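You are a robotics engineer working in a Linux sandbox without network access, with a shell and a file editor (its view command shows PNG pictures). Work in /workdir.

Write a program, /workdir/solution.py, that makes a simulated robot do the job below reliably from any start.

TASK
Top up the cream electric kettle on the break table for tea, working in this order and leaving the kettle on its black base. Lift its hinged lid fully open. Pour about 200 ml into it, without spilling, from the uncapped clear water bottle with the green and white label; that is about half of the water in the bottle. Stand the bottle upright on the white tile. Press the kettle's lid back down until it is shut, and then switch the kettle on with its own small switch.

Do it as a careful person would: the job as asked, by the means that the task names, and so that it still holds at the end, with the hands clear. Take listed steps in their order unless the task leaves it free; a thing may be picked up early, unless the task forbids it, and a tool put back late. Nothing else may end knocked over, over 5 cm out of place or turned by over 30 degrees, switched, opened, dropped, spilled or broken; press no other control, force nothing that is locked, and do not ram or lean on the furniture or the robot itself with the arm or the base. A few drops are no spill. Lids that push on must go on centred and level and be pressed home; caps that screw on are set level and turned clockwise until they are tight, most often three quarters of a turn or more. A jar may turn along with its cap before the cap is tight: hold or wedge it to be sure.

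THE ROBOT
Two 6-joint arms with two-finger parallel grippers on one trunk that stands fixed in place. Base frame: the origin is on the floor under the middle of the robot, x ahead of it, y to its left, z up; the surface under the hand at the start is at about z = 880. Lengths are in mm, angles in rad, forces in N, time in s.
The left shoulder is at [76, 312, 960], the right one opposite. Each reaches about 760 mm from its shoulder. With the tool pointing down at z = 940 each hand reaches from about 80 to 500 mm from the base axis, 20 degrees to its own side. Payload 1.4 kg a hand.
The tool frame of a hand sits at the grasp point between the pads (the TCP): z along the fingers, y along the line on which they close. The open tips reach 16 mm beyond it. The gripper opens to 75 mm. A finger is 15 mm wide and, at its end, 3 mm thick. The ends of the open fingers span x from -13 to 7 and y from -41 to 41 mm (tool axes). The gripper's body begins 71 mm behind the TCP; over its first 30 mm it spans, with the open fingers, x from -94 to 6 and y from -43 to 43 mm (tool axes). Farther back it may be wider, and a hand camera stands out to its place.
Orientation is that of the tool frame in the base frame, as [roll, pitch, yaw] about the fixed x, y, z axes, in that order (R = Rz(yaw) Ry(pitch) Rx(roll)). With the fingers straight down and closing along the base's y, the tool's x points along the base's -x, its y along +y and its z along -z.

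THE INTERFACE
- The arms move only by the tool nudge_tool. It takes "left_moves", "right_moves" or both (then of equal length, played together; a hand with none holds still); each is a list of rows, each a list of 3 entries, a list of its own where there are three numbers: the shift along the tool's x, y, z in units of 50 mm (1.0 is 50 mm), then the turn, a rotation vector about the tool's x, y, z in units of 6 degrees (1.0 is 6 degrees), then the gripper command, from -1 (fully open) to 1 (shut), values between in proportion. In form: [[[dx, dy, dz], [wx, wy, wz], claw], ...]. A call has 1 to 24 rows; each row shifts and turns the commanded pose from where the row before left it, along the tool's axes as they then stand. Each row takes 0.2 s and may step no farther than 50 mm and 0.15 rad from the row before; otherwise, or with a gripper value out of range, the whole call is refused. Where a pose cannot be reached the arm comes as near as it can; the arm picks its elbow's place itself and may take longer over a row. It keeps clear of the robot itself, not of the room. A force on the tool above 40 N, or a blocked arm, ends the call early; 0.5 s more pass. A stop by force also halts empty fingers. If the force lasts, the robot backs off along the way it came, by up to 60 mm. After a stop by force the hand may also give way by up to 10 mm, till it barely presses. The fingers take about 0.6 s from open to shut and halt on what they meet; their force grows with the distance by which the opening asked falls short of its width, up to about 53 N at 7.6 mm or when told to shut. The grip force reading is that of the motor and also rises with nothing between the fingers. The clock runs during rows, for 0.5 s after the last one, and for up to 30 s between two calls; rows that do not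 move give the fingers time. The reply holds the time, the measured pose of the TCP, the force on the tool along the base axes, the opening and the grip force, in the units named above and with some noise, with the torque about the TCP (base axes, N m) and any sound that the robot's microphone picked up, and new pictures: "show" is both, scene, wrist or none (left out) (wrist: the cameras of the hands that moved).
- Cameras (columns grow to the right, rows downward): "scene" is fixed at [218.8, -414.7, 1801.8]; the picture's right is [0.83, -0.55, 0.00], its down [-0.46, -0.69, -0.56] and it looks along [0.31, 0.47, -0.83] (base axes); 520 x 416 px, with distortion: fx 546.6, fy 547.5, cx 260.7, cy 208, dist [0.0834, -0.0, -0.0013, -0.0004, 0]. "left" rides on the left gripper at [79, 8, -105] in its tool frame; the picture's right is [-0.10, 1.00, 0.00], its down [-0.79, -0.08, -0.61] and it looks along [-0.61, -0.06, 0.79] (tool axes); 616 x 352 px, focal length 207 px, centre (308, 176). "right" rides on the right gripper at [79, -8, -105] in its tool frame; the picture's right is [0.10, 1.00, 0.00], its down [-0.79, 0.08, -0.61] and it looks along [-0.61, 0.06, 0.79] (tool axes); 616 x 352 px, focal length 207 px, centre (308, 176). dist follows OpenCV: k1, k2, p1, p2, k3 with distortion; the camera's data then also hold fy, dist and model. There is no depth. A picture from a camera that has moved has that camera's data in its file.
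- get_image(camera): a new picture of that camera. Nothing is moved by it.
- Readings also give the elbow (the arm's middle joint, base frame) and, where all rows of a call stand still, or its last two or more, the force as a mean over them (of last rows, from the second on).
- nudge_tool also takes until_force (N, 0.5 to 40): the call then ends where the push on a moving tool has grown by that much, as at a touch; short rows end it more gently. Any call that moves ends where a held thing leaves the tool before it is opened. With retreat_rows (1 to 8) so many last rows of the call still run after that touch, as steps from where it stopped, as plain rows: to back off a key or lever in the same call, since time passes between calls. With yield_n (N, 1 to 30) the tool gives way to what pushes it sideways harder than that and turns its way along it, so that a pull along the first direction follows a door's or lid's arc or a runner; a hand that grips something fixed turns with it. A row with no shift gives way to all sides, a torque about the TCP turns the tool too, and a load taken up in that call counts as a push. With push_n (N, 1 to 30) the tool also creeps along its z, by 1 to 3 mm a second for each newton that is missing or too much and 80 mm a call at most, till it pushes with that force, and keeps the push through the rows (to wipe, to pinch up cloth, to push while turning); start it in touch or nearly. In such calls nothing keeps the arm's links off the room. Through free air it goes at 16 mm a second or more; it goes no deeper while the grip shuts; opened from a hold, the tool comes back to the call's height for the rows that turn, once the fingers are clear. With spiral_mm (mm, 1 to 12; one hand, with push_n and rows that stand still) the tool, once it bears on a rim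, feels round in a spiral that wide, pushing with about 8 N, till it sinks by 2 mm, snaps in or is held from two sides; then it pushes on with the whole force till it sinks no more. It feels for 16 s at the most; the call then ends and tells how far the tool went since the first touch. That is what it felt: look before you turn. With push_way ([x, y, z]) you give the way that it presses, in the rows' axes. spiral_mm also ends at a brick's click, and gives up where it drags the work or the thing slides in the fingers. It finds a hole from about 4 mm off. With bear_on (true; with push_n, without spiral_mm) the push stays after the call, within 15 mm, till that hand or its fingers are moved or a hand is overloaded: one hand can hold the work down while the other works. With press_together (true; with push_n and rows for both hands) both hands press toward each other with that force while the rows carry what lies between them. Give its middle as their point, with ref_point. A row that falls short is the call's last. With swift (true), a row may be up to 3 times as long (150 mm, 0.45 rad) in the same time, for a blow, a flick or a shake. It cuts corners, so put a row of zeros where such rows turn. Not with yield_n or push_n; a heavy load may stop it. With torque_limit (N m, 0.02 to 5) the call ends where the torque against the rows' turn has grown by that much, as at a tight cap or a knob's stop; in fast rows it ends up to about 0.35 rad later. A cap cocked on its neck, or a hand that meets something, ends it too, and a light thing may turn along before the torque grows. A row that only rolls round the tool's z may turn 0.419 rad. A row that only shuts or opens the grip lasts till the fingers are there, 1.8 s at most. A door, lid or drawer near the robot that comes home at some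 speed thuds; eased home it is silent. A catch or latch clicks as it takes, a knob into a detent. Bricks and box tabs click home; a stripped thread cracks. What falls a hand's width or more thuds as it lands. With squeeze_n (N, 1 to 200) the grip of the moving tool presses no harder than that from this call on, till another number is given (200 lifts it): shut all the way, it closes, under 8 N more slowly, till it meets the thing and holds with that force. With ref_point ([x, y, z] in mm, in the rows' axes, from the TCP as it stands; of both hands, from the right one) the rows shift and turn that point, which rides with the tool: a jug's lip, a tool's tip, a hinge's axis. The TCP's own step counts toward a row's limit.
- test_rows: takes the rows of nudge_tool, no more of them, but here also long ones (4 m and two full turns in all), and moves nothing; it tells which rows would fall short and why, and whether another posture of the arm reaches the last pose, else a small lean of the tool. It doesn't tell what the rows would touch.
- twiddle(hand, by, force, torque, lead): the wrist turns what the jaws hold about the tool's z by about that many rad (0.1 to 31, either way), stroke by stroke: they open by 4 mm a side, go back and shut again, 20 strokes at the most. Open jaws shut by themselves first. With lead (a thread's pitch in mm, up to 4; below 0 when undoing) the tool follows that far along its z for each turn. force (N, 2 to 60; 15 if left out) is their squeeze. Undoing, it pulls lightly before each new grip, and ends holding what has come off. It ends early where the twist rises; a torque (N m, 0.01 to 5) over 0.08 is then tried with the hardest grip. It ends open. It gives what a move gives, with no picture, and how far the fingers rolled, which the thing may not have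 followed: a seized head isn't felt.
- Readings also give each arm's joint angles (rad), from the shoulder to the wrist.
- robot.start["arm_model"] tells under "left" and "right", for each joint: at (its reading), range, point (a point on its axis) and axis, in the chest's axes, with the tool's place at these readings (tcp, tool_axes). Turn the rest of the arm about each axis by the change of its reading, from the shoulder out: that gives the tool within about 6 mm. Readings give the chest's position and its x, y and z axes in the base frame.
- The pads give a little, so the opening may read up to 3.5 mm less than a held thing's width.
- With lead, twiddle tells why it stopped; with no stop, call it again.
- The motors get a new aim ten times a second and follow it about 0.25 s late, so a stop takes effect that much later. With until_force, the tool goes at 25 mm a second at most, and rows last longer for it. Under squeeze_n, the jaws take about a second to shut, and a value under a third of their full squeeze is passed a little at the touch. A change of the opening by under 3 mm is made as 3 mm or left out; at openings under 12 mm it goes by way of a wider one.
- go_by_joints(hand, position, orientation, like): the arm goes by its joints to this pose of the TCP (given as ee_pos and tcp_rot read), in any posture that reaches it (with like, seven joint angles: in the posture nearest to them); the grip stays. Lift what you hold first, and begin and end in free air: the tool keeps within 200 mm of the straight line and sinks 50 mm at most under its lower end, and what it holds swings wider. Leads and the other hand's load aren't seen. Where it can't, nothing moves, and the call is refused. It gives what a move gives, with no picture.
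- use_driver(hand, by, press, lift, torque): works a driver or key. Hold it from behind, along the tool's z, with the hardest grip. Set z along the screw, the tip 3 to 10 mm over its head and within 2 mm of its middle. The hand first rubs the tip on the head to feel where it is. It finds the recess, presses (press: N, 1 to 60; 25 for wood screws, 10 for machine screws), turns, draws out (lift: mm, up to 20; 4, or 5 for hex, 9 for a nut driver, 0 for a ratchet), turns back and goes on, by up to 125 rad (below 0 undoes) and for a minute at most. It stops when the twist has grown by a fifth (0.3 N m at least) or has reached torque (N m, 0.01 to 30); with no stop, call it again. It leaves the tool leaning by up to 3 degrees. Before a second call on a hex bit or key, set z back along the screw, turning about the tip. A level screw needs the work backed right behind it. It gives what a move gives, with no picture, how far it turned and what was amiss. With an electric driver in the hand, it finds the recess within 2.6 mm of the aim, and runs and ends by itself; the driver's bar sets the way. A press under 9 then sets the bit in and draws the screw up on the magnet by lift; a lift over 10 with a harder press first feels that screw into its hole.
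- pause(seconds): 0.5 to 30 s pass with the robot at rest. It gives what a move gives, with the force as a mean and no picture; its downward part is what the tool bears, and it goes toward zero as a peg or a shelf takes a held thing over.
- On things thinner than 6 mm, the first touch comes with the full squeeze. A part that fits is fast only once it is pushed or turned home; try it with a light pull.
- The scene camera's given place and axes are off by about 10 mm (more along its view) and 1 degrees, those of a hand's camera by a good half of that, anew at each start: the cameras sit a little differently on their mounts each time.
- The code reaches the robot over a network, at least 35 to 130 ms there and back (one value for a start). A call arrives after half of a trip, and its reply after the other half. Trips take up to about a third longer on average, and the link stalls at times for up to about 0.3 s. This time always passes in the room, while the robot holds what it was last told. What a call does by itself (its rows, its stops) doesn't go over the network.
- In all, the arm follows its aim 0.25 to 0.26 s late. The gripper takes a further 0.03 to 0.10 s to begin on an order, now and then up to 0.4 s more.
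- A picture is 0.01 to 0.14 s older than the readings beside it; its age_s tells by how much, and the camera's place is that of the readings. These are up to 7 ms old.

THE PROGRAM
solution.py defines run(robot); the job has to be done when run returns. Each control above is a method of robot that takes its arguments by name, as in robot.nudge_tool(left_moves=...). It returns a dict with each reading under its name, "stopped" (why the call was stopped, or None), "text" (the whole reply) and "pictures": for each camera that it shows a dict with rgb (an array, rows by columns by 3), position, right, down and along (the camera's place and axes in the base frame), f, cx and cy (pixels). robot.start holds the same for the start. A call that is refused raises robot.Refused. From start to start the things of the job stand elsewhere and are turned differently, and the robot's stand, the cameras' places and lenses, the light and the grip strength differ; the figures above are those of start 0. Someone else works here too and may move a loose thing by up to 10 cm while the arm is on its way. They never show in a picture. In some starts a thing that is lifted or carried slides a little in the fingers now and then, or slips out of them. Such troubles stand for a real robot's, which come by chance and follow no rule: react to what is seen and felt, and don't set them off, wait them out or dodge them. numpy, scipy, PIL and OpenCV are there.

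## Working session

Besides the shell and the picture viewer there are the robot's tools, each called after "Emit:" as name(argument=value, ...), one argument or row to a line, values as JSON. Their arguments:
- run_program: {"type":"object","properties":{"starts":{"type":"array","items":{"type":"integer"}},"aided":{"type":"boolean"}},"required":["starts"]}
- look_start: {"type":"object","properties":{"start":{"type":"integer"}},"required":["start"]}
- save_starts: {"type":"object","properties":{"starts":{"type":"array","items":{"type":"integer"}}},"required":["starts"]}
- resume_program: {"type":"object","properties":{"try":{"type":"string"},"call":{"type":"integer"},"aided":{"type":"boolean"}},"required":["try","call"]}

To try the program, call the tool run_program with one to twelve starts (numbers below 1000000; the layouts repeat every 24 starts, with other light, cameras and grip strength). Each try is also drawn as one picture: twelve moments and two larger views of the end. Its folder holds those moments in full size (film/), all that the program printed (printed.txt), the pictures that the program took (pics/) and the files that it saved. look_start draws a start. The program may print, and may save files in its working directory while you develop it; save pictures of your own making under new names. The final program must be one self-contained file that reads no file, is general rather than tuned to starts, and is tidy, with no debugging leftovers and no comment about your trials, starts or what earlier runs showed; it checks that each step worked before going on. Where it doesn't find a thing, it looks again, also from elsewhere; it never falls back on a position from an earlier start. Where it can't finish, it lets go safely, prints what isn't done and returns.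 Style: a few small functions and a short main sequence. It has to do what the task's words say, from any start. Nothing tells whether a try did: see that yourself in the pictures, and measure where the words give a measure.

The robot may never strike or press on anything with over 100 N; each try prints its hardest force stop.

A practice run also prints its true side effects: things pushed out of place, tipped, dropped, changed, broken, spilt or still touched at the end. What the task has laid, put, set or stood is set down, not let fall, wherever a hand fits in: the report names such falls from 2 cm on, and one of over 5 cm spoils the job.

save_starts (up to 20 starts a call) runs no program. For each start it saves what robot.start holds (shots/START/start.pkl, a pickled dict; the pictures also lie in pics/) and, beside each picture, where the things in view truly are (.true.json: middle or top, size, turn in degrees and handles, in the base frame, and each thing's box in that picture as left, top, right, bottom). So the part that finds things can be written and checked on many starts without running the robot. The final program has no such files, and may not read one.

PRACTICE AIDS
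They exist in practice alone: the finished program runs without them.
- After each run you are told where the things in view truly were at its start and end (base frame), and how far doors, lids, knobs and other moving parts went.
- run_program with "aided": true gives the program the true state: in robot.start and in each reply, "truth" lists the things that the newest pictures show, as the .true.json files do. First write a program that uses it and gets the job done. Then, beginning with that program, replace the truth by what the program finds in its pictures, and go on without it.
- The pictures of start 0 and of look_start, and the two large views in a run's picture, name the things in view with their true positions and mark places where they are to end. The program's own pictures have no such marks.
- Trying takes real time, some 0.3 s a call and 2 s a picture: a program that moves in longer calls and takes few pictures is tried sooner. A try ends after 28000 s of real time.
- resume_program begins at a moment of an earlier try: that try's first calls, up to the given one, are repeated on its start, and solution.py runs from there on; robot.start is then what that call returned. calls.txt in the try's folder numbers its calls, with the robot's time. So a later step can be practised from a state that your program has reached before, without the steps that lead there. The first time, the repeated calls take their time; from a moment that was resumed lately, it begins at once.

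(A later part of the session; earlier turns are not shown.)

```bash
cd /workdir; sed -n '/== swing_lid/,$p' runs/014_start0/dbg.txt | cut -c1-130 | grep -v "fit kettle.* r36\|fit bottle.* r5\|fit tile.* r10"
```

```text
== swing_lid call 31 real 43
  30 route r to [ 632. -104. 1130.] q [0.35, 0.37, 1.69, -0.61, 1.62, -0.01] clear [94.3 20.1] min 20
      fit kettle r  0.49 [731.7 -83.4 879.7] [ 0.  -0.   1.9]
  33 find kettle True [731.7 -83.4 879.7] [ 0.  -0.   1.9]
  34 set_grip 43.9
  35 follow r p [ 699.  -78. 1121.] err [-3.5  1.5  5.4] rot [ 0.5 -0.5 -0.1]
  36 settle r p [ 701.  -79. 1116.] err [-0.8  0.7  0.4] rot [ 0.  -0.2 -0.1]
  37 follow r p [ 722.  -72. 1114.] err [-1.2  0.8  1.8] rot [ 0.1 -0.4 -0.2]
  38 settle r p [ 723.  -72. 1114.] err [-0.4  0.5  0.9] rot [-0.1  0.  -0.1]
  39 set_grip 23.3
  42 follow r p [ 729. -156. 1168.] err [ 2.6  4.2 -0. ] rot [-1.5 -0.6  0.7]
  43 follow r p [ 729. -154. 1169.] err [-0.1  1.3  0.4] rot [-0.2  0.   0.2]
  44 set_grip 40.3
  45 follow r p [ 644. -175. 1140.] err [ 3.5  1.8 -5.4] rot [0.1 0.9 0.1]
  45 route r to [ 270. -170. 1185.] q [0.66, -0.26, 1.27, 1.45, 1.8, 0.27] clear [  1.7 107.5] min 2
      fit kettle lr  0.71 [732.3 -81.6 879.7] [ 0.  -0.   2.1]
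      fit kettle lr r2 0.31 [732.3 -81.7 879.6] [ 0.  -0.   2.1]
      fit kettle lr r2 0.42 [732.2 -81.6 879.7] [ 0.  -0.   2.1]
  50 lid_angle 82
== pour call 51 real 82
      fit kettle lr r2 0.31 [732.3 -81.7 879.6] [ 0.  -0.   2.1]
      fit kettle lr r2 0.42 [732.2 -81.6 879.7] [ 0.  -0.   2.1]
  50 lid_angle 82
== take_bottle call 51 real 83
  51 set_grip 74.9
  51 route r to [ 498. -105. 1010.] q [0.4, 0.06, 2.32, -0.67, 1.52, -0.01] clear [91.4 35.2] min 35
      fit kettle lr  0.66 [732.8 -82.9 879.4] [ 0.  -0.   2.3]
      fit bottle lr  0.31 [579.3 -67.3 879. ] [0. 0. 0.]
  55 find bottle True [579.3 -67.3 879. ] [0. 0. 0.]
  56 follow r p [529. -90. 986.] err [-4.  -0.2 -2.8] rot [-0.2  0.9 -0. ]
  58 settle r p [534. -89. 990.] err [0.2 0.7 1.1] rot [ 0.1 -0.4 -0. ]
      fit bottle r  0.26 [579.4 -66.7 879. ] [ 0. -0.  0.]
  60 follow r p [587. -65. 993.] err [ 1.8 -1.3  4.4] rot [ 0.5 -1.2 -0. ]
  61 settle r p [587. -65. 991.] err [ 1.8 -0.6  1.8] rot [-0.  -0.4 -0. ]
  62 set_grip 57.6
STOPPED stopped in row 18 (right hand): the held thing left the tool; the commanded pose is now the measured one
TROUBLE 65 the right arm stopped early: stopped in row 18 (right hand): the held thing left the tool; the commanded pose is now th
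== let_go call 65 real 103
  65 route l to [ 270.  170. 1185.] q [0.57, -0.28, 1.29, 1.42, 1.6, 0.03] clear [233.3 234.8] min 233
  68 route r to [ 585.  -64. 1034.] q [0.41, 0.35, 1.85, -0.49, 1.53, -0.01] clear [25.7 32.5] min 26
  72 track_bottle 0.40 slid [-0.  0.  0.] [0. 0. 0.]
      fit kettle rl  0.59 [732.9 -83.5 879.4] [ 0.  -0.   2.4]
== set_down call 73 real 109
  73 follow r p [ 593.  -62. 1066.] err [ 8.7  1.9 65.4] rot [ 3.6 -9.4 -0.3]
STOPPED stopped in row 5 (right hand): the arm was blocked; the commanded pose is now the measured one
TROUBLE 76 the right arm stopped early: stopped in row 5 (right hand): the arm was blocked; the commanded pose is now the measured
== let_go call 76 real 114
  76 route l to [ 270.  170. 1185.] q [0.57, -0.28, 1.29, 1.42, 1.6, 0.03] clear [233.4 234.7] min 233
  79 route r to [ 585.  -64. 1034.] q [0.41, 0.35, 1.85, -0.49, 1.53, -0.01] clear [18.  32.7] min 18
  83 track_bottle 0.48 slid [-0.  0.  0.] [0. 0. 0.]
      fit kettle rl  0.59 [732.8 -83.5 879.4] [ 0.  -0.   2.5]
== set_down call 84 real 121
  84 follow r p [ 592.  -62. 1068.] err [ 6.9  2.2 66.5] rot [ 3.8 -9.9 -0.2]
STOPPED stopped in row 5 (right hand): the arm was blocked; the commanded pose is now the measured one
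TROUBLE 87 the right arm stopped early: stopped in row 5 (right hand): the arm was blocked; the commanded pose is now the measured
== let_go call 87 real 127
  87 route l to [ 270.  170. 1185.] q [0.57, -0.28, 1.29, 1.42, 1.6, 0.03] clear [233.5 234.7] min 233
  90 route r to [ 585.  -64. 1034.] q [0.41, 0.35, 1.85, -0.49, 1.53, -0.01] clear [17.3 32.7] min 17
  94 track_bottle 0.44 slid [-0.  0.  0.] [0. 0. 0.]
      fit kettle rl  0.58 [732.7 -83.5 879.4] [ 0.  -0.   2.5]
== set_down call 95 real 135
  95 follow r p [ 593.  -62. 1068.] err [ 8.2  1.6 67.2] rot [ 4.1 -9.9 -0.3]
STOPPED stopped in row 5 (right hand): the arm was blocked; the commanded pose is now the measured one
TROUBLE 98 the right arm stopped early: stopped in row 5 (right hand): the arm was blocked; the commanded pose is now the measured
== let_go call 98 real 140
  98 route l to [ 270.  170. 1185.] q [0.57, -0.28, 1.29, 1.42, 1.6, 0.03] clear [234.1 234.7] min 234
  101 route r to [ 585.  -64. 1034.] q [0.41, 0.35, 1.85, -0.49, 1.53, -0.01] clear [17.6 32.7] min 18
  105 track_bottle 0.43 slid [-0.  0.  0.] [0. 0. 0.]
      fit kettle rl  0.59 [732.6 -83.3 879.4] [ 0.  -0.   2.6]
== set_down call 106 real 147
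  106 follow r p [ 593.  -62. 1069.] err [ 8.7  1.8 67.9] rot [ 3.8 -9.7 -0.3]
STOPPED stopped in row 5 (right hand): the arm was blocked; the commanded pose is now the measured one
TROUBLE 109 the right arm stopped early: stopped in row 5 (right hand): the arm was blocked; the commanded pose is now the measure
== let_go call 109 real 152
  109 route l to [ 270.  170. 1185.] q [0.57, -0.28, 1.29, 1.42, 1.6, 0.03] clear [234.1 234.6] min 234
  112 route r to [ 585.  -64. 1034.] q [0.41, 0.35, 1.85, -0.49, 1.53, -0.01] clear [17.3 32.6] min 17
  116 track_bottle 0.43 slid [-0.  0.  0.] [0. 0. 0.]
      fit kettle rl  0.59 [732.6 -83.  879.4] [ 0.  -0.   2.6]
== set_down call 117 real 158
  117 follow r p [ 593.  -63. 1069.] err [ 8.5  1.1 67.8] rot [  3.9 -10.   -0.3]
STOPPED stopped in row 5 (right hand): the arm was blocked; the commanded pose is now the measured one
TROUBLE 120 the right arm stopped early: stopped in row 5 (right hand): the arm was blocked; the commanded pose is now the measure
== let_go call 120 real 163
  120 route l to [ 270.  170. 1185.] q [0.57, -0.28, 1.29, 1.42, 1.6, 0.03] clear [234.2 234.6] min 234
  123 route r to [ 585.  -64. 1034.] q [0.41, 0.35, 1.85, -0.49, 1.53, -0.01] clear [16.8 32.6] min 17
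  127 track_bottle 0.48 slid [-0.  0.  0.] [0. 0. 0.]
      fit kettle rl  0.59 [732.5 -82.8 879.4] [-0.  -0.   2.6]
== set_down call 128 real 169
  128 follow r p [ 593.  -62. 1069.] err [ 8.   1.7 68. ] rot [ 3.9 -9.9 -0.2]
STOPPED stopped in row 5 (right hand): the arm was blocked; the commanded pose is now the measured one
TROUBLE 131 the right arm stopped early: stopped in row 5 (right hand): the arm was blocked; the commanded pose is now the measure
== let_go call 131 real 174
  131 route l to [ 270.  170. 1185.] q [0.57, -0.28, 1.29, 1.42, 1.6, 0.03] clear [234.1 234.6] min 234
  134 route r to [ 585.  -64. 1034.] q [0.41, 0.35, 1.85, -0.49, 1.53, -0.01] clear [18.8 32.6] min 19
  138 track_bottle 0.49 slid [-0.  0.  0.] [0. 0. 0.]
      fit kettle rl  0.59 [732.5 -82.7 879.5] [-0.  -0.   2.6]
== set_down call 139 real 180
  139 follow r p [ 594.  -63. 1069.] err [ 8.8  1.2 68. ] rot [  4.  -10.1  -0.3]
STOPPED stopped in row 5 (right hand): the arm was blocked; the commanded pose is now the measured one
TROUBLE 142 the right arm stopped early: stopped in row 5 (right hand): the arm was blocked; the commanded pose is now the measure
end real 185 errors {'left': array([-1.3,  0.7, -0.7,  3.1,  0.9,  2.4]), 'right': array([ 1.5,  0.3, -0.6, -2.7, -0.1,  0.6])}
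```

```bash
cd /workdir; ls; wc -l src/*.py; cat src/a_geom.py src/b_shapes.py src/c_arm.py
```

```text
build.sh
dev
final.py
pics
runs
shots
solution.py
src
start0
v
   99 src/a_geom.py
  111 src/b_shapes.py
  130 src/c_arm.py
  302 src/d_see.py
   90 src/e_plan.py
  361 src/f_task.py
 1093 total
"""Top up the kettle: open its lid, pour 200 ml from the bottle, stand the bottle
on the tile, shut the lid and switch the kettle on.

Lengths are in mm, angles in rad, forces in N; poses are 4 x 4 matrices. Outlines of
the things are fitted to the hand cameras' pictures, which also calibrates the arms.
"""
from collections import namedtuple
from copy import copy
from itertools import product

import cv2
import numpy as np
from scipy.spatial.transform import Rotation

DEG = np.pi / 180
X, Y, Z = np.eye(3)
inv, norm = np.linalg.inv, np.linalg.norm

SIDES = ("left", "right")
TABLE = 880.0
GRAM = 9.81e-3


class Trouble(Exception):
    """A step did not work."""


# ---------------------------------------------------------------- geometry

def pose(position=(0, 0, 0), turn=(0, 0, 0)):
    """The pose, or stack of poses, with this position and rotation vector."""
    position, turn = np.broadcast_arrays(position, turn)
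    out = np.tile(np.eye(4), position.shape[:-1] + (1, 1))
    matrices = Rotation.from_rotvec(np.array(turn, float).reshape(-1, 3)).as_matrix()
    out[..., :3, :3], out[..., :3, 3] = matrices.reshape(position.shape + (3,)), position
    return out


def place(frame, points):
    return np.asarray(points) @ frame[..., :3, :3].swapaxes(-1, -2) + frame[..., None, :3, 3]


def turn_of(matrices):
    rotation = matrices[..., :3, :3]
    return Rotation.from_matrix(rotation.reshape(-1, 3, 3)).as_rotvec().reshape(rotation.shape[:-1])


def swing(point, turn):
    """A rotation about an axis through the point."""
    return pose(point, turn) @ pose(-np.asarray(point))


def aim(position, yaw, pitch, roll=0):
    """A tool pose that heads to yaw and points down by pitch, in degrees."""
    return pose(position, yaw * DEG * Z) @ pose(turn=(90 + pitch) * DEG * Y) @ pose(turn=roll * DEG * Z)


class Chain:
    """The kinematics of one arm. Every method also takes stacks of postures or poses."""
    JOINTS = [0, 1, 3, 4, 5, 6]

    def __init__(self, model, chest):
        self.at, self.limits, points, axes = (np.array(model[key], float)[self.JOINTS]
                                              for key in ("at", "range", "point", "axis"))
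        self.easy = self.limits + [0.06, -0.06]
        self.easy[2, 0] = 0.45
        self.points, self.axes = points + chest, axes / norm(axes, axis=1, keepdims=True)
        self.twists = np.zeros((6, 4, 4))
        self.twists[:, :3, :3] = np.cross(np.eye(3), self.axes[:, None])
        self.twists[:, :3, 3] = np.cross(self.points, self.axes)
        self.home = pose(np.add(model["tcp"], chest),
                         Rotation.from_matrix(np.transpose(model["tool_axes"])).as_rotvec())

    def forward(self, q):
        """The tool's pose, and a point on each joint's axis and its direction."""
        angle = (q - self.at)[..., None, None]
        links = np.eye(4) + np.sin(angle) * self.twists + (1 - np.cos(angle)) * (self.twists @ self.twists)
        for i in range(1, 6):
            links[..., i, :, :] = links[..., i - 1, :, :] @ links[..., i, :, :]
        points = place(links, self.points[:, None])[..., 0, :]
        axes = (links[..., :3, :3] @ self.axes[..., None])[..., 0]
        return links[..., 5, :, :] @ self.home, points, axes

    def tool(self, q):
        return self.forward(q)[0]

    def solve(self, goal, seed=(0, 0.5, 1.3, 0, 1.57, 0), limits=None):
        """The posture for a tool pose, short of the joints' ends and of full stretch, and by how many mm it misses."""
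        limits = self.easy if limits is None else limits
        q = np.broadcast_to(seed, goal.shape[:-2] + (6,))
        for _ in range(60):
            tool, points, axes = self.forward(q)
            error = np.concatenate([(goal - tool)[..., :3, 3], 200 * turn_of(goal @ inv(tool))], -1)
            if abs(error).max() < 0.01:
                break
            slope = np.concatenate([np.cross(axes, tool[..., None, :3, 3] - points), 200 * axes], -1)
            step = np.linalg.solve(slope @ slope.swapaxes(-1, -2) + 25 * np.eye(6), slope @ error[..., None])[..., 0]
            q = np.clip(q + step / np.maximum(1, abs(step).max(-1, keepdims=True) / 0.3), *limits.T)
        return q, norm(error, axis=-1)


# ---------------------------------------------------------------- what things look like

# Colours are given as brightness and yellowness.
BLACK, DARK, CREAM, WHITE, CLEAR, YELLOW = (35, 0), (80, 5), (190, 45), (215, 10), (150, 30), (150, 170)
WALL, WOOD = (175, 10), (145, 85)

HINGE, KNOB, LID_OPEN = np.array([0, -62, 215.]), np.array([0, 13, 234.]), 82
SWITCH, SWITCH_LAMP = np.array([-99, -57, 42.]), np.array([-92, -53, 34.])
BOTTLE_TOP, TILE_TOP = 213, 8
LABEL = np.array([(-32 * np.cos(a), 32 * np.sin(a), z) for a in np.linspace(-1, 1, 25) for z in range(60, 115, 2)])


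def loft(loops, colours, backdrop, frame=np.eye(4)):
    """Four-sided faces between loops of points, with a colour for each band of faces."""
    loops = place(frame, loops)
    bands, count = len(loops) - 1, loops.shape[1]
    ahead = np.roll(loops, -1, 1)
    corners = np.stack([loops[:-1], ahead[:-1], ahead[1:], loops[1:]], 2).reshape(-1, 4, 3)
    index = np.arange(bands * count).reshape(bands, count)
    below, beside = np.vstack([index[:1], index[:-1]]), np.roll(index, 1, 1)
    tint = np.broadcast_to(colours, (bands, 2)).repeat(count, 0) - backdrop
    return corners, np.stack([below, beside], -1).reshape(-1, 2), tint


def lathe(profile, colours, backdrop, frame=np.eye(4), count=40):
    angles = np.arange(count) * 2 * np.pi / count
    loops = [np.c_[r * np.cos(angles), r * np.sin(angles), np.full(count, z)] for r, z in profile]
    return loft(loops, colours, backdrop, frame)


def block(sections, colour, backdrop, frame=np.eye(4)):
    """A closed solid through rectangles (x from, x to, y from, y to, z)."""
    loops = np.array([[(a, c, z), (b, c, z), (b, d, z), (a, d, z)] for a, b, c, d, z in sections], float)
    ends = loops[[0, -1]].mean(1, keepdims=True).repeat(4, 1)
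    return loft(np.vstack([ends[:1], loops, ends[1:]]), colour, backdrop, frame)


def tube(path, radius, colour, backdrop):
    """A bar along a path of (y, z) points."""
    path, angles = np.c_[np.zeros(len(path)), path], np.arange(16)[:, None] * np.pi / 8
    across = np.cross(np.gradient(path, axis=0), X)
    across /= norm(across, axis=1, keepdims=True)
    return loft(path[:, None] + radius * (np.cos(angles) * X + np.sin(angles) * across[:, None]), colour, backdrop)


class Shape:
    """The faces of a thing, in its own frame."""

    def __init__(self, *parts):
        first = np.cumsum([0] + [len(part[0]) for part in parts])
        self.corners = np.vstack([part[0] for part in parts])
        self.neighbours = np.vstack([part[1] + offset for part, offset in zip(parts, first)])
        self.tint = np.vstack([part[2] for part in parts])
        self.middles = self.corners.mean(1)
        self.normals = np.cross(self.corners[:, 2] - self.corners[:, 0], self.corners[:, 3] - self.corners[:, 1])

    def facing(self, eye):
        return (self.normals * (eye - self.middles)).sum(1) > 0

    def outline(self, eye, spacing):
        """Points on the edges seen from the eye, each edge's direction and the change of colour across it."""
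        shown = self.tint * self.facing(eye)[:, None]
        contrast = shown[:, None] - shown[self.neighbours]
        face, side = np.nonzero(contrast.any(-1))
        start = self.corners[face, 3 * side]
        span = self.corners[face, 1 - side] - start
        length = norm(span, axis=1)
        run = np.cumsum(length)
        marks = np.arange(spacing / 2, length.sum() - 1e-6, spacing)
        edge = np.searchsorted(run, marks)
        way = span[edge] / length[edge, None]
        return start[edge] + span[edge] - way * (run[edge] - marks)[:, None], way, contrast[face, side][edge]


def lid_parts(angle):
    turned = swing(HINGE, angle * DEG * X)
    return (lathe([(0, 210.5), (58, 210.5), (58, 216.2), (40, 220.3), (0, 222.4)], BLACK, WALL, turned),
            lathe([(5, 222), (5, 232), (11, 234), (11, 239.4), (7, 240.8), (0, 240.8)], BLACK, WALL,
                  turned @ pose(KNOB * Y), 16))


def kettle_shape(lid_angle):
    """The kettle on its base, with its handle toward -y."""
    body = [(79.5, 31.4), (76.9, 57), (74.2, 82), (71.4, 108), (68.5, 133), (65.5, 159), (62.3, 184), (59, 210.4)]
    handle = [(-59, 193.5), (-80, 193.5), (-97, 193.5), (-110, 190.5), (-119, 181), (-122.4, 168), (-125, 120),
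              (-127.3, 87), (-124, 74), (-116, 64), (-104, 58), (-76, 50.5)]
    gauge = [[(-x, 27.5, z), (-x - 5, 3.5, z)] for x, z in ((73.3, 48), (69.2, 84), (64.8, 121), (60.2, 157.5))]
    return Shape(lathe([(0, 0), (89.5, 0), (89.5, 22), (79.5, 22), *body, (0, 210.4)],
                       [BLACK] * 4 + [CREAM] * 7 + [BLACK], WALL),
                 tube(handle, 11, BLACK, WALL), loft(gauge, DARK, CREAM), *lid_parts(lid_angle))


def bottle_shape():
    profile = [(0, 0), (28, 0), (31.3, 6), (31.3, 35), (32, 63), (32, 68), (32, 88), (32, 111),
               (32, 128.5), (25.8, 152), (19.4, 170), (15, 188), (15, 197.5), (15.4, 203), (15, BOTTLE_TOP)]
    colours = [CLEAR] * 4 + [DARK, WHITE, WHITE] + [CLEAR] * 5 + [YELLOW, CLEAR]
    return Shape(lathe(profile, colours, WOOD, count=24))


def tile_shape():
    return Shape(block([(-75, 75, -37.5, 37.5, z) for z in (0, TILE_TOP)], WHITE, WOOD))


def hand_shapes(opening):
    sections, half = [(-47, 5.7, 20.9, -45), (-26.4, 5.4, 7.4, -12), (-6.5, 5.4, 2.6, 14.8)], max(opening / 2 + 30, 45)
    fingers = [block([(a, b, *sorted([side * opening / 2, side * (opening / 2 + thick)]), z)
                      for a, b, thick, z in sections], BLACK, WALL) for side in (-1, 1)]
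    palm = block([(-94, 7, -half, half, z) for z in (-120, -70, -44)], BLACK, WALL)
    return {"fingers": Shape(*fingers), "palm": Shape(palm)}


# ---------------------------------------------------------------- driving an arm

class Arm:
    """One arm. Its joints are soft, so each command is offset by the give that the load will cause."""
    STIFFNESS = np.array([80, 80, 80, 10, 10, 10]) * 1000.0

    def __init__(self, robot, side):
        self.robot, self.side = robot, side
        self.chain = Chain(robot.start["arm_model"][side], robot.start["chest position"])
        self.heard, self.errors, self.trim = "", np.zeros(6), np.zeros(6)
        self.read(robot.start)
        self.command, self.goal, self.grip = self.reading, self.reading, -1.0
        self.weight, self.centre, self.push = 0, np.zeros(3), 0
        camera = np.eye(4)
        camera[:3] = np.transpose([robot.start["pictures"][side][key] for key in ("right", "down", "along", "position")])
        seat = inv(self.chain.tool(self.reading)) @ camera
        self.seat = pose(seat[:3, 3], turn_of(seat))

    def read(self, reply):
        """The tool's pose is read more steadily than the joints are, so the posture is taken from it."""
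        tool = pose(reply[self.side + "_ee_pos"], Rotation.from_euler("xyz", reply[self.side + "_tcp_rot"]).as_rotvec())
        joints = np.array(reply[self.side + "_joint angles"])[Chain.JOINTS]
        self.reading = self.chain.solve(tool, joints, joints[:, None] + [-0.05, 0.05])[0]
        self.opening = reply[self.side + "_opening"]
        self.heard += " ".join(line for line in reply["text"].splitlines() if line.startswith("heard"))

    @property
    def posture(self):
        return self.reading + self.errors

    @property
    def tool(self):
        return self.chain.tool(self.posture)

    def levers(self, q, spot):
        """The torque at each joint that holds up one newton at a spot in the tool's frame."""
        tool, points, axes = self.chain.forward(q)
        return np.cross(axes, place(tool, [spot]) - points)[..., 2]

    def commands(self, q):
        torque = self.weight * self.levers(q, self.centre) - self.push * self.levers(q, np.zeros(3))
        return np.clip(q - self.errors + self.trim + torque / self.STIFFNESS, *(self.chain.limits + [0.01, -0.01]).T)

    def play(self, commands, still=2, **options):
        tools = self.chain.tool(np.vstack([self.command, commands]))
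        rows = [[(move[:3, 3] / 50).tolist(), (turn_of(move) / (6 * DEG)).tolist(), self.grip]
                for move in inv(tools[:-1]) @ tools[1:]] + [[[0, 0, 0], [0, 0, 0], self.grip]] * still
        reply = self.robot.nudge_tool(**{self.side + "_moves": rows}, **options)
        self.command = commands[-1]
        self.check(reply)

    def jump(self, command):
        """Send the arm to a nearby command outright. This also clears the errors that rows add up."""
        tool = self.chain.tool(command)
        try:
            reply = self.robot.go_by_joints(hand=self.side, position=tool[:3, 3].tolist(), like=np.insert(command, 2, 0).tolist(),
                                            orientation=Rotation.from_matrix(tool[:3, :3]).as_euler("xyz").tolist())
        except self.robot.Refused:
            return self.play(command[None])
        self.command = command
        self.check(reply)

    def check(self, reply):
        self.read(reply)
        if reply["stopped"] or "out of reach" in reply["text"]:
            self.trim, self.push, self.goal = np.zeros(6), 0, self.posture
            self.command = self.commands(self.goal)
            raise Trouble(f"the {self.side} arm stopped early: {reply['stopped'] or 'out of reach'}")

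    def drive(self, postures, speed):
        """Go through the postures, at up to speed mm a row, starting and stopping gently."""
        self.goal = postures[-1]
        commands = np.vstack([self.command, self.commands(postures)])
        tools = self.chain.tool(commands)
        moves = inv(tools[:-1]) @ tools[1:]
        run = np.r_[0, np.cumsum(np.maximum(norm(moves[:, :3, 3], axis=1), 300 * norm(turn_of(moves), axis=1)) + 1e-6)]
        calls = int(run[-1] / speed / 14) + 1
        ease = np.linspace(0, 1, int(1.5 * run[-1] / speed / calls) + 2)[1:]
        for call in range(calls):
            marks = (call + ease ** 2 * (3 - 2 * ease)) * run[-1] / calls
            self.play(np.transpose([np.interp(marks, run, joint) for joint in commands.T]))

    def follow(self, poses, speed=12):
        """Take the tool through poses that lie close together."""
        postures, misses = self.chain.solve(np.reshape(poses, (-1, 4, 4)), self.posture)
        if misses.max() > 6:
            raise Trouble(f"the {self.side} arm cannot reach far enough")
        self.drive(postures, speed)

    def slide(self, goal, speed=12):
        """Take the tool along a straight line."""
        start = self.chain.tool(self.goal)
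        steps = np.linspace(0, 1, 6)[1:, None]
        self.follow(pose(start[:3, 3] + steps * (goal - start)[:3, 3], steps * turn_of(goal @ inv(start)))
                    @ pose(turn=turn_of(start)), speed)

    def settle(self, within=1.5):
        """Make up for the joints' friction till the tool is where it was sent."""
        for _ in range(4):
            if norm((self.tool - self.chain.tool(self.goal))[:3, 3]) < within:
                break
            self.trim = (self.trim + 0.7 * (self.goal - self.posture)).clip(-0.05, 0.05)
            self.drive(self.goal[None], 10)

    def set_grip(self, opening, squeeze=200):
        self.grip = 1 - opening / 37.5
        self.play(self.command[None], still=6, squeeze_n=squeeze)

    def weigh(self, repeats=10):
        """The load in grams, from the wrist's give. Nodding it up and down cancels the joint's friction."""
        rest, gives = self.command, []
        for way in (1, -1) * repeats:
            self.jump(rest + [0, 0, 0, way * 1.6 * DEG, 0, 0])
            gives.append((self.command - self.reading)[3])
        self.jump(rest)
        return np.mean(gives) * self.STIFFNESS[3] / self.levers(self.posture, self.centre)[3] / GRAM

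    def balls(self, q, opening):
        """Centres and radii of balls that enclose the arm and its hand."""
        tool, points, _ = self.chain.forward(q)
        links = [points[..., i, :] * (1 - t) + points[..., i + 1, :] * t for i in (1, 2) for t in np.arange(1, 6) / 5]
        half = opening / 2
        hand = np.array([(x, side * y, z, r) for side in (-1, 1) for x, y, z, r in (
            (-3, half + 2, 7, 9), (-10, half + 4, -12, 16), (-20, half + 9, -38, 24), (-16, half + 8, -65, 25),
            (-48, half + 8, -65, 25), (-72, 20, -88, 28), (-20, 20, -90, 28))]
            + [(-44, 0, -130, 40), (30, 0, -125, 20), (79, self.seat[1, 3], -110, 24)])
        centres = np.concatenate([np.stack(links, -2), points[..., 4:, :], place(tool, hand[:, :3])], -2)
        return centres, np.r_[[42] * 12, hand[:, 3]]
```

```bash
cd /workdir; cat src/d_see.py
```

```text
# ---------------------------------------------------------------- seeing

def sample(image, pixels):
    pixels = pixels.astype(np.float32)
    return cv2.remap(image, pixels[..., 0], pixels[..., 1], cv2.INTER_LINEAR)


class View:
    """A hand camera's picture, as slopes of brightness and yellowness."""

    def __init__(self, side, picture):
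        self.side, self.focal = side, picture["f"]
        self.centre = np.array([picture["cx"], picture["cy"]]) - 0.5
        rgb = picture["rgb"].astype(np.float32)
        self.size = np.array(rgb.shape[1::-1])
        colour = np.dstack([rgb.mean(2), rgb[..., 0] - rgb[..., 2]]) * (200 / float(np.percentile(rgb, 90)))
        smooth = cv2.GaussianBlur(rgb, (0, 0), 1.2) + 15
        self.yellowness, self.greenness = colour[..., 1].copy(), np.log(smooth[..., 1] / smooth[..., 0])
        self.sharp, soft = (np.dstack([cv2.Sobel(cv2.GaussianBlur(colour, (0, 0), blur), -1, *way, scale=1 / 8)
                                       for way in ((1, 0), (0, 1))]) for blur in (0.5, 1.3))
        self.soft = soft / np.sqrt((soft ** 2).sum(2, keepdims=True) + 5 ** 2)

    def pixels(self, points):
        """Where points, given in the camera's frame, lie in the picture."""
        return points[..., :2] / np.maximum(points[..., 2:], 10) * self.focal + self.centre

    def depths(self, seen_shapes):
        """A depth picture of shapes that stand at the given poses before the camera."""
        depth = np.full(self.size[::-1], np.inf, np.float32)
        faces = np.vstack([place(frame, shape.corners[shape.facing(inv(frame)[:3, 3])]) for shape, frame in seen_shapes])
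        faces = faces[faces[..., 2].min(1) > 10]
        far, corners = faces[..., 2].max(1), np.rint(self.pixels(faces)).astype(np.int32)
        for i in np.argsort(-far):
            cv2.fillConvexPoly(depth, corners[i], far[i])
        return depth

    def outline(self, shape, frame, cover):
        """The shape's visible outline: points, pixels, normals and the slopes expected there."""
        distance = norm(place(frame, shape.middles[::8]), axis=1).mean()
        points, ways, contrast = shape.outline(inv(frame)[:3, 3], 2.5 * distance / self.focal)
        seen = place(frame, points)
        pixels = self.pixels(seen)
        along = self.pixels(place(frame, points + ways)) - pixels
        stretch = norm(along, axis=1, keepdims=True)
        normals = along[:, ::-1] * [1, -1] / (stretch + 1e-9)
        weight = np.minimum(stretch * distance / self.focal, 1) / np.maximum(norm(contrast, axis=1, keepdims=True), 70)
        slopes = (normals[:, :, None] * (contrast * weight)[:, None]).reshape(-1, 4)
        column, row = np.rint(pixels.clip(0, self.size - 1)).astype(int).T
        visible = ((pixels > 3) & (pixels < self.size - 4)).all(1) & (seen[:, 2] > 30)
        visible &= cover[row, column] > seen[:, 2] - 5
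        return points[visible], pixels[visible], normals[visible], slopes[visible]

    def best_shift(self, pixels, slopes, reach):
        """How well an outline fits the picture at best when shifted by up to reach pixels, and that shift."""
        if len(pixels) < 10:
            return 0, np.zeros(2)
        steps = np.arange(-(reach // 2), reach // 2 + 1) * 2
        shifts = np.stack(np.meshgrid(steps, steps), -1).reshape(-1, 2)
        fits = sample(self.soft, pixels + shifts[:, None]).reshape(len(shifts), -1) @ slopes.ravel()
        return fits.max(), shifts[fits.argmax()]

    def edges(self, pixels, normals, slopes, reach):
        """How far along its normal each outline point finds its edge, and how clearly (0 to 1)."""
        steps = np.arange(-reach, reach + 0.1, 0.5)
        found = sample(self.sharp, pixels[:, None] + steps[:, None] * normals[:, None])
        response = (found * slopes[:, None]).sum(-1)
        rows = np.arange(len(pixels))
        best = (response * np.exp(-0.5 * (steps / reach) ** 2)).argmax(1).clip(1, len(steps) - 2)
        before, peak, after = (response[rows, best + k] for k in (-1, 0, 1))
        offsets = steps[best] + (0.25 * (after - before) / np.maximum(2 * peak - before - after, 1e-6)).clip(-0.5, 0.5)
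        return offsets, np.maximum(peak, 0) / np.hypot(norm(found[rows, best], axis=1), 8)


class Belief:
    """Mean and covariance of all that is uncertain, six numbers for each name."""

    def __init__(self, names):
        self.part = {name: slice(6 * i, 6 * i + 6) for i, name in enumerate(names)}
        self.mean, self.cov = np.zeros(6 * len(names)), np.zeros((6 * len(names),) * 2)

    def __getitem__(self, name):
        return self.mean[..., self.part[name]]

    def frame(self, name):
        return pose(self[name][..., :3], self[name][..., 3:])

    def but(self, mean, cov):
        other = copy(self)
        other.mean, other.cov = mean, cov
        return other

    def loosened(self, name, spread):
        cov = self.cov.copy()
        cov[self.part[name], self.part[name]] += np.diag(np.square(spread))
        return self.but(self.mean, cov)

    def reset(self, name, value, spread):
        mean, cov, part = self.mean.copy(), self.cov.copy(), self.part[name]
        mean[part], cov[part], cov[:, part] = value, 0, 0
        return self.but(mean, cov).loosened(name, spread)

    def tied(self, name, source):
        order = np.arange(len(self.mean))
        order[self.part[name]] = order[self.part[source]]
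        return self.but(self.mean[order], self.cov[np.ix_(order, order)])

    def updated(self, guess, slopes, misses, weights, tolerance):
        """The belief after measurements that are linearised at the guess; outliers count little."""
        change = guess.mean - self.mean
        misses = misses + slopes @ change
        for _ in range(5):
            weighted = slopes.T * (weights / (1 + ((misses - slopes @ change) / tolerance) ** 2))
            cov = np.linalg.solve(np.eye(len(change)) + self.cov @ weighted @ slopes, self.cov)
            change = cov @ weighted @ misses
        return self.but(self.mean + change, (cov + cov.T) / 2)


# x range, y range, step and turns to search through; the share of the outline that confirms a thing, and that finds it
Search = namedtuple("Search", "x y step turns confirms finds")
SEARCH = {"kettle": Search((550, 900), (-400, 250), 50, (-30, 0, 30), 0.35, 0.5),
          "tile": Search((300, 700), (-400, 300), 30, range(0, 180, 12), 0.25, 0.42),
          "bottle": Search((330, 760), (-380, 320), 15, (0,), 0.22, 0.3)}


class Scene:
    """Where the things stand and where the hands truly are."""

    def __init__(self, robot):
        self.robot, self.arms = robot, {side: Arm(robot, side) for side in SIDES}
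        self.belief = Belief([*SIDES, *(side + " camera" for side in SIDES), *SEARCH, "room"])
        for side in SIDES:
            self.belief = self.belief.loosened(side, np.array([0.7, 1, 1.5, 2.5, 2, 2.5]) * DEG)
            self.belief = self.belief.loosened(side + " camera", [3.5, 3.5, 6] + [0.3 * DEG] * 3)
        self.shapes = {"kettle": kettle_shape(0), "tile": tile_shape(), "bottle": bottle_shape()}
        self.known, self.carried, self.views, self.lid, self.label = set(), {}, [], 0, None
        self.random = np.random.default_rng(0)
        self.pictured = {side: arm.reading for side, arm in self.arms.items()}

    def tool(self, side, belief):
        return self.arms[side].chain.tool(self.arms[side].reading + belief[side])

    def frame(self, name, belief=None):
        belief = belief or self.belief
        if name not in self.carried:
            return belief.frame(name)
        side, hold = self.carried[name]
        return self.tool(side, belief) @ hold

    def camera(self, view, belief):
        return self.tool(view.side, belief) @ self.arms[view.side].seat @ belief.frame(view.side + " camera")

    def seen(self, view, name, belief):
        return inv(self.camera(view, belief)) @ self.frame(name, belief)

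    def accept(self, belief):
        self.belief = belief
        for side, arm in self.arms.items():
            arm.errors = belief[side]

    def photograph(self, sides=SIDES):
        """Take new pictures. The reading errors of an arm that has moved may have changed a little."""
        self.views = [View(side, self.robot.get_image(camera=side)["pictures"][side]) for side in sides]
        for side, arm in self.arms.items():
            moved = min(norm(arm.reading - self.pictured[side]) / 0.5 + 0.1, 1)
            self.belief = self.belief.loosened(side, [moved * (0.3 if arm.weight else 0.15) * DEG] * 6)
            self.pictured[side] = arm.reading
            for name, shape in hand_shapes(arm.opening).items():
                name = f"{side} {name}"
                self.shapes[name], self.carried[name] = shape, (side, np.eye(4))
                self.known.add(name)

    def covers(self, name, views=None):
        """For each picture, the depths of all that may hide the thing."""
        return {view: cv2.erode(view.depths([(self.shapes[other], self.seen(view, other, self.belief))
                                             for other in sorted(self.known - {name})]), np.ones((5, 5)))
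                for view in views or self.views}

    def slopes(self, view, name, points, belief):
        """How the points move in the picture with each number of the belief."""
        count = len(belief.mean)
        nudged = belief.but(belief.mean + 1e-4 * np.eye(count + 1, count, -1), None)
        pixels = view.pixels(place(self.seen(view, name, nudged), points))
        return np.moveaxis(pixels[1:] - pixels[0], 0, -1) / 1e-4

    def doubt(self, view, name, belief):
        """By how many pixels the thing may lie off its expected place in the picture."""
        slopes = self.slopes(view, name, self.shapes[name].middles.mean(0, keepdims=True), belief)[0]
        return np.clip(3 * np.sqrt(np.diag(slopes @ belief.cov @ slopes.T).max()), 2, 44)

    def fit(self, name, shape, covers, prior, reach=None):
        """Fit the outline to the pictures. Gives the share of it that lies on edges, and the new belief."""
        belief, share = prior, 0
        for turn, near in enumerate((5, 4, 3, 2, 2)):
            found, length = [], 25
            for view, cover in covers.items():
                frame = self.seen(view, name, belief)
                points, pixels, normals, slopes = view.outline(shape, frame, np.minimum(cover, view.depths([(shape, frame)])))
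                if len(points) >= 10:
                    shift = view.best_shift(pixels, slopes, 0 if turn else reach or self.doubt(view, name, prior))[1]
                    offsets, clear = view.edges(pixels + shift, normals, slopes, near)
                    found.append((np.einsum("pa,pas->ps", normals, self.slopes(view, name, points, belief)),
                                  offsets + normals @ shift, clear))
                    length += norm(slopes, axis=1).sum()
            if not found:
                return 0, prior
            slopes, misses, clear = map(np.concatenate, zip(*found))
            share = (clear * np.exp(-0.5 * misses ** 2)).sum() / length
            belief = prior.updated(belief, slopes, misses, clear ** 2, near / 3 if turn else 6)
        return share, belief

    def likely_places(self, name, covers, reach):
        """The few places on the table where the thing's outline fits the pictures best."""
        x, y, step, turns = SEARCH[name][:4]
        places = np.array(list(product(range(*x, step), range(*y, step), [TABLE], [0], [0], np.radians(turns))))
        fits, lengths = np.zeros(len(places)), np.full(len(places), 25.0)
        for view, cover in covers.items():
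            for i, frame in enumerate(inv(self.camera(view, self.belief)) @ pose(places[:, :3], places[:, 3:])):
                _, pixels, _, slopes = view.outline(self.shapes[name], frame, cover)
                fits[i] += view.best_shift(pixels, slopes, reach)[0]
                lengths[i] += norm(slopes, axis=1).sum()
        places = places[np.argsort(-fits / lengths)]
        for _ in range(4):
            yield places[0]
            places = places[norm(places - places[0], axis=1) > 1.5 * step]

    def confirm(self, name):
        """Is the thing in the pictures where it is expected? Gives the share of its outline found there, else 0."""
        if name not in self.known:
            return 0
        share, belief = self.fit(name, self.shapes[name], self.covers(name), self.belief)
        if share < SEARCH[name].confirms:
            return 0
        self.accept(belief)
        return share

    def find(self, name):
        """Is the thing in the pictures, where it is expected or anywhere else on the table?"""
        search, before = SEARCH[name], self.belief
        best = self.confirm(name)
        if best < search.finds:
            covers, reach = self.covers(name), 36 if name == "kettle" else search.step / 3
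            spread = [search.step, search.step] + ([3, 0, 0, 0] if name == "bottle" else [1, 0, 0, 12 * DEG])
            for spot in self.likely_places(name, covers, reach):
                share, belief = self.fit(name, self.shapes[name], covers, before.reset(name, spot, spread), reach)
                if share > max(search.finds, best + 0.04):
                    best = share
                    self.accept(belief.tied("room", name) if name == "kettle" and name not in self.known else belief)
            if best:
                self.known.add(name)
        return best > 0

    def calibrate_cameras(self):
        """Find from the fingers in the pictures how each camera sits on its hand."""
        for view in self.views:
            name = view.side + " fingers"
            share, belief = self.fit(name, self.shapes[name], self.covers(name, [view]), self.belief)
            if share > 0.45:
                self.accept(belief)

    def label_prints(self, view, holds):
        """The print that the picture shows on the bottle's label, for each of its poses in the hand."""
        eye = inv(self.arms[view.side].seat @ self.belief.frame(view.side + " camera"))
        prints = sample(view.greenness, view.pixels(place(eye @ holds, LABEL)))
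        prints -= prints.mean(1, keepdims=True)
        return prints / (norm(prints, axis=1, keepdims=True) + 1e-6)

    def track_bottle(self, view):
        """Follow the label's print to see how the bottle has slid in the fingers. Gives how well it matches."""
        hold, spread = self.carried["bottle"][1], np.array([7, 0.3, 7, DEG, 5 * DEG, 10 * DEG])
        mean, cov = np.zeros(6), np.diag(spread ** 2)
        for _ in range(14):
            slides = np.vstack([mean, self.random.multivariate_normal(mean, cov, 500)])
            holds = hold @ pose(slides[:, :3] + 90 * Z, slides[:, 3:]) @ pose(-90 * Z)
            matches = self.label_prints(view, holds) @ self.label
            best = np.argsort(0.003 * ((slides / spread) ** 2).sum(1) - matches)[:30]
            mean, cov = slides[best].mean(0), 0.3 * cov + 0.9 * np.cov(slides[best].T)
        if matches[best[0]] > 0.6:
            self.carried["bottle"] = view.side, holds[best[0]]
        return matches[best[0]]

    def lid_angle(self):
        """Whether the lid is seen shut or open: its angle, or None if the pictures do not tell."""
        covers = self.covers("kettle")
        shares = {angle: self.fit("kettle", Shape(*lid_parts(angle)), covers, self.belief, 2)[0] for angle in (0, LID_OPEN)}
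        angle = max(shares, key=shares.get)
        if shares[angle] < 0.25:
            return None
        self.expect_lid(angle)
        return angle

    def expect_lid(self, angle):
        self.lid, self.shapes["kettle"] = angle, kettle_shape(angle)

    def lamp_is_lit(self):
        """Does the blue lamp on the switch shine in the newest picture?"""
        view = self.views[0]
        spot = place(self.seen(view, "kettle", self.belief), [SWITCH_LAMP])[0]
        size = int(24 * view.focal / spot[2])
        patch = cv2.getRectSubPix(view.yellowness, (size, size), tuple(view.pixels(spot)))
        return np.percentile(patch, 5) < -15
```

```bash
cd /workdir; cat src/e_plan.py
```

```text
# ---------------------------------------------------------------- keeping clear

# Upright rounded boxes: middle x and y, half length and half width, radius, top above the table.
ROOM = [(100, 0, 500, 900, 0, TILE_TOP),  # table; the room is measured from the kettle's base
        (350, 0, 200, 900, 0, 900),  # wall and sockets
        (-200, -470, 207, 256, 0, 275), (-420, -600, 30, 110, 0, 275),  # microwave and its handle
        (-100, 252, 0, 0, 46, 113), (-280, 332, 0, 0, 60, 82), (-280, 472, 0, 0, 60, 82), (72, 552, 55, 130, 0, 190)]
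UNSEEN_ROOM = [(800, 0, 500, 900, 0, 270)]
TRUNK = [(0, 0, 60, 170, 30, 60)]
KETTLE = [(0, 0, 0, 0, 90, 30), (0, 0, 0, 0, 79, 90), (0, 0, 0, 0, 73, 150), (0, 2, 0, 0, 66, 211),
          (0, -95, 0, 32, 12, 205), (0, 55, 0, 0, 26, 211)]
LID = {0: [(0, 0, 0, 0, 58, 222), (0, 13, 0, 0, 12, 241)], LID_OPEN: [(0, -60, 48, 8, 12, 337)]}
BOTTLE = [(0, 0, 0, 0, 33, 145), (0, 0, 0, 0, 25, 175), (0, 0, 0, 0, 16, BOTTLE_TOP)]
BOTTLE_BALLS = np.array([(0, 0, 34, 38), (0, 0, 80, 34), (0, 0, 125, 34), (0, 0, 165, 24), (0, 0, 200, 18)])


def gaps(centres, radii, frame, boxes):
    """The least distance from the balls to each of the boxes."""
    boxes, centres = np.array(boxes, float), place(inv(frame), centres)[..., None, :]
    outside = abs(centres[..., :2] - boxes[:, :2]) - boxes[:, 2:4]
    aside = norm(np.maximum(outside, 0), axis=-1) + np.minimum(outside.max(-1), 0) - boxes[:, 4]
    above = centres[..., 2] - boxes[:, 5]
    distance = np.hypot(np.maximum(aside, 0), np.maximum(above, 0)) + np.minimum(np.maximum(aside, above), 0)
    return (distance - radii[:, None]).min(-2)


class Cell(Scene):
    """The scene, with moves that keep clear of what is in it."""

    def __init__(self, robot):
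        super().__init__(robot)
        self.poured = 0

    def clearance(self, arm, q, opening, hold=None, touch=""):
        """For each posture, the gap to each obstacle but the one to be touched. Hold: a bottle's pose in the hand."""
        centres, radii = arm.balls(q, opening)
        if hold is not None:
            centres = np.concatenate([centres, place(arm.chain.tool(q) @ hold, BOTTLE_BALLS[:, :3])], -2)
            radii = np.r_[radii, BOTTLE_BALLS[:, 3]]
        obstacles = [(pose(TABLE * Z), UNSEEN_ROOM)]
        if "kettle" in self.known:
            obstacles = [(pose(self.belief["room"][:3]), ROOM), (self.frame("kettle"), KETTLE + LID[self.lid] * (touch != "lid"))]
        if "bottle" in self.known and "bottle" not in self.carried and touch != "bottle":
            obstacles.append((self.frame("bottle"), BOTTLE))
        other = self.arms[SIDES[arm.side == "left"]]
        others, other_radii = other.balls(other.posture, other.opening)
        apart = norm(centres[..., None, :] - others[3::2], axis=-1) - radii[:, None] - other_radii[3::2] - 20
        return np.concatenate([gaps(centres, radii, *obstacle) for obstacle in obstacles]
                              + [gaps(centres[..., 10:, :], radii[10:], pose(TABLE * Z), TRUNK), apart.min((-1, -2))[..., None]], -1)

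    def hold(self, arm):
        """The bottle's pose in the arm's tool frame, if it holds it."""
        if self.carried.get("bottle", ("",))[0] == arm.side:
            return inv(arm.tool) @ self.frame("bottle")

    def rate(self, arm, poses, opening, **how):
        """A cost for each of several runs of tool poses: infinite if out of reach or in something's way."""
        q, misses = arm.chain.solve(poses)
        room = self.clearance(arm, q, opening, **how).min(1)
        strain = 30 * (q[..., 4] - np.pi / 2) ** 2 + 300 * np.maximum(0.9 - q[..., 2], 0) + 20 * misses
        cost = (np.maximum(40 - room, 0) ** 2).sum(1) / 4 + strain.max(1)
        return np.where((room.min(1) > 0) & (misses.max(1) < 3), cost, np.inf)

    def route(self, arm, goal):
        """A smooth path of postures to the goal that stays clear of things and keeps a held bottle upright."""
        start, hold, t = arm.posture, self.hold(arm), np.linspace(0, 1, 30)[:, None]
        ends = self.clearance(arm, np.array([start, goal]), arm.opening, hold).min(0)
        bends, spread = np.zeros((1, 2, 6)), 0.4
        for _ in range(16):
            paths = start + (goal - start) * t + 3 * t * (1 - t) * ((1 - t) * bends[:, :1] + t * bends[:, 1:])
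            paths[:, 1:] = paths[:, 1:].clip(*arm.chain.easy.T)
            room, tools = self.clearance(arm, paths, arm.opening, hold), arm.chain.tool(paths)
            tilt = np.zeros(paths.shape[:2]) if hold is None else np.arccos((tools @ hold)[..., 2, 2].clip(-1, 1)) / DEG
            strides = norm(np.gradient(tools[..., :3, 3], axis=1), axis=-1) + 100 * norm(np.gradient(paths, axis=1), axis=-1)
            danger = (np.maximum(50 - room, 0) ** 2 + 30 * np.maximum(np.minimum(ends, 25) - room, 0) ** 2).sum(-1)
            order = np.argsort((strides * (200 + danger + 10 * np.maximum(tilt - 15, 0) ** 2)).sum(1))
            if len(bends) == 1 and (room >= np.minimum(ends, 45) - 1).all() and tilt.max() < 15:
                break
            spread = spread if len(bends) == 1 else 0.6 * spread + 0.45 * bends[order[:8]].std(0)
            bends = np.vstack([bends[order[:3]], bends[order[:8]].mean(0) + spread * self.random.normal(size=(50, 2, 6))])
        if (room[order[0]] < np.minimum(ends, 12) - 4).any() or tilt[order[0]].max() > 35:
            raise Trouble(f"no clear way for the {arm.side} arm")
        return paths[order[0]]

    def travel(self, arm, goal):
        arm.trim = np.zeros(6)
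        arm.drive(self.route(arm, arm.chain.solve(goal)[0])[1:], 22 if arm.weight else 35)
        arm.jump(arm.command)
```

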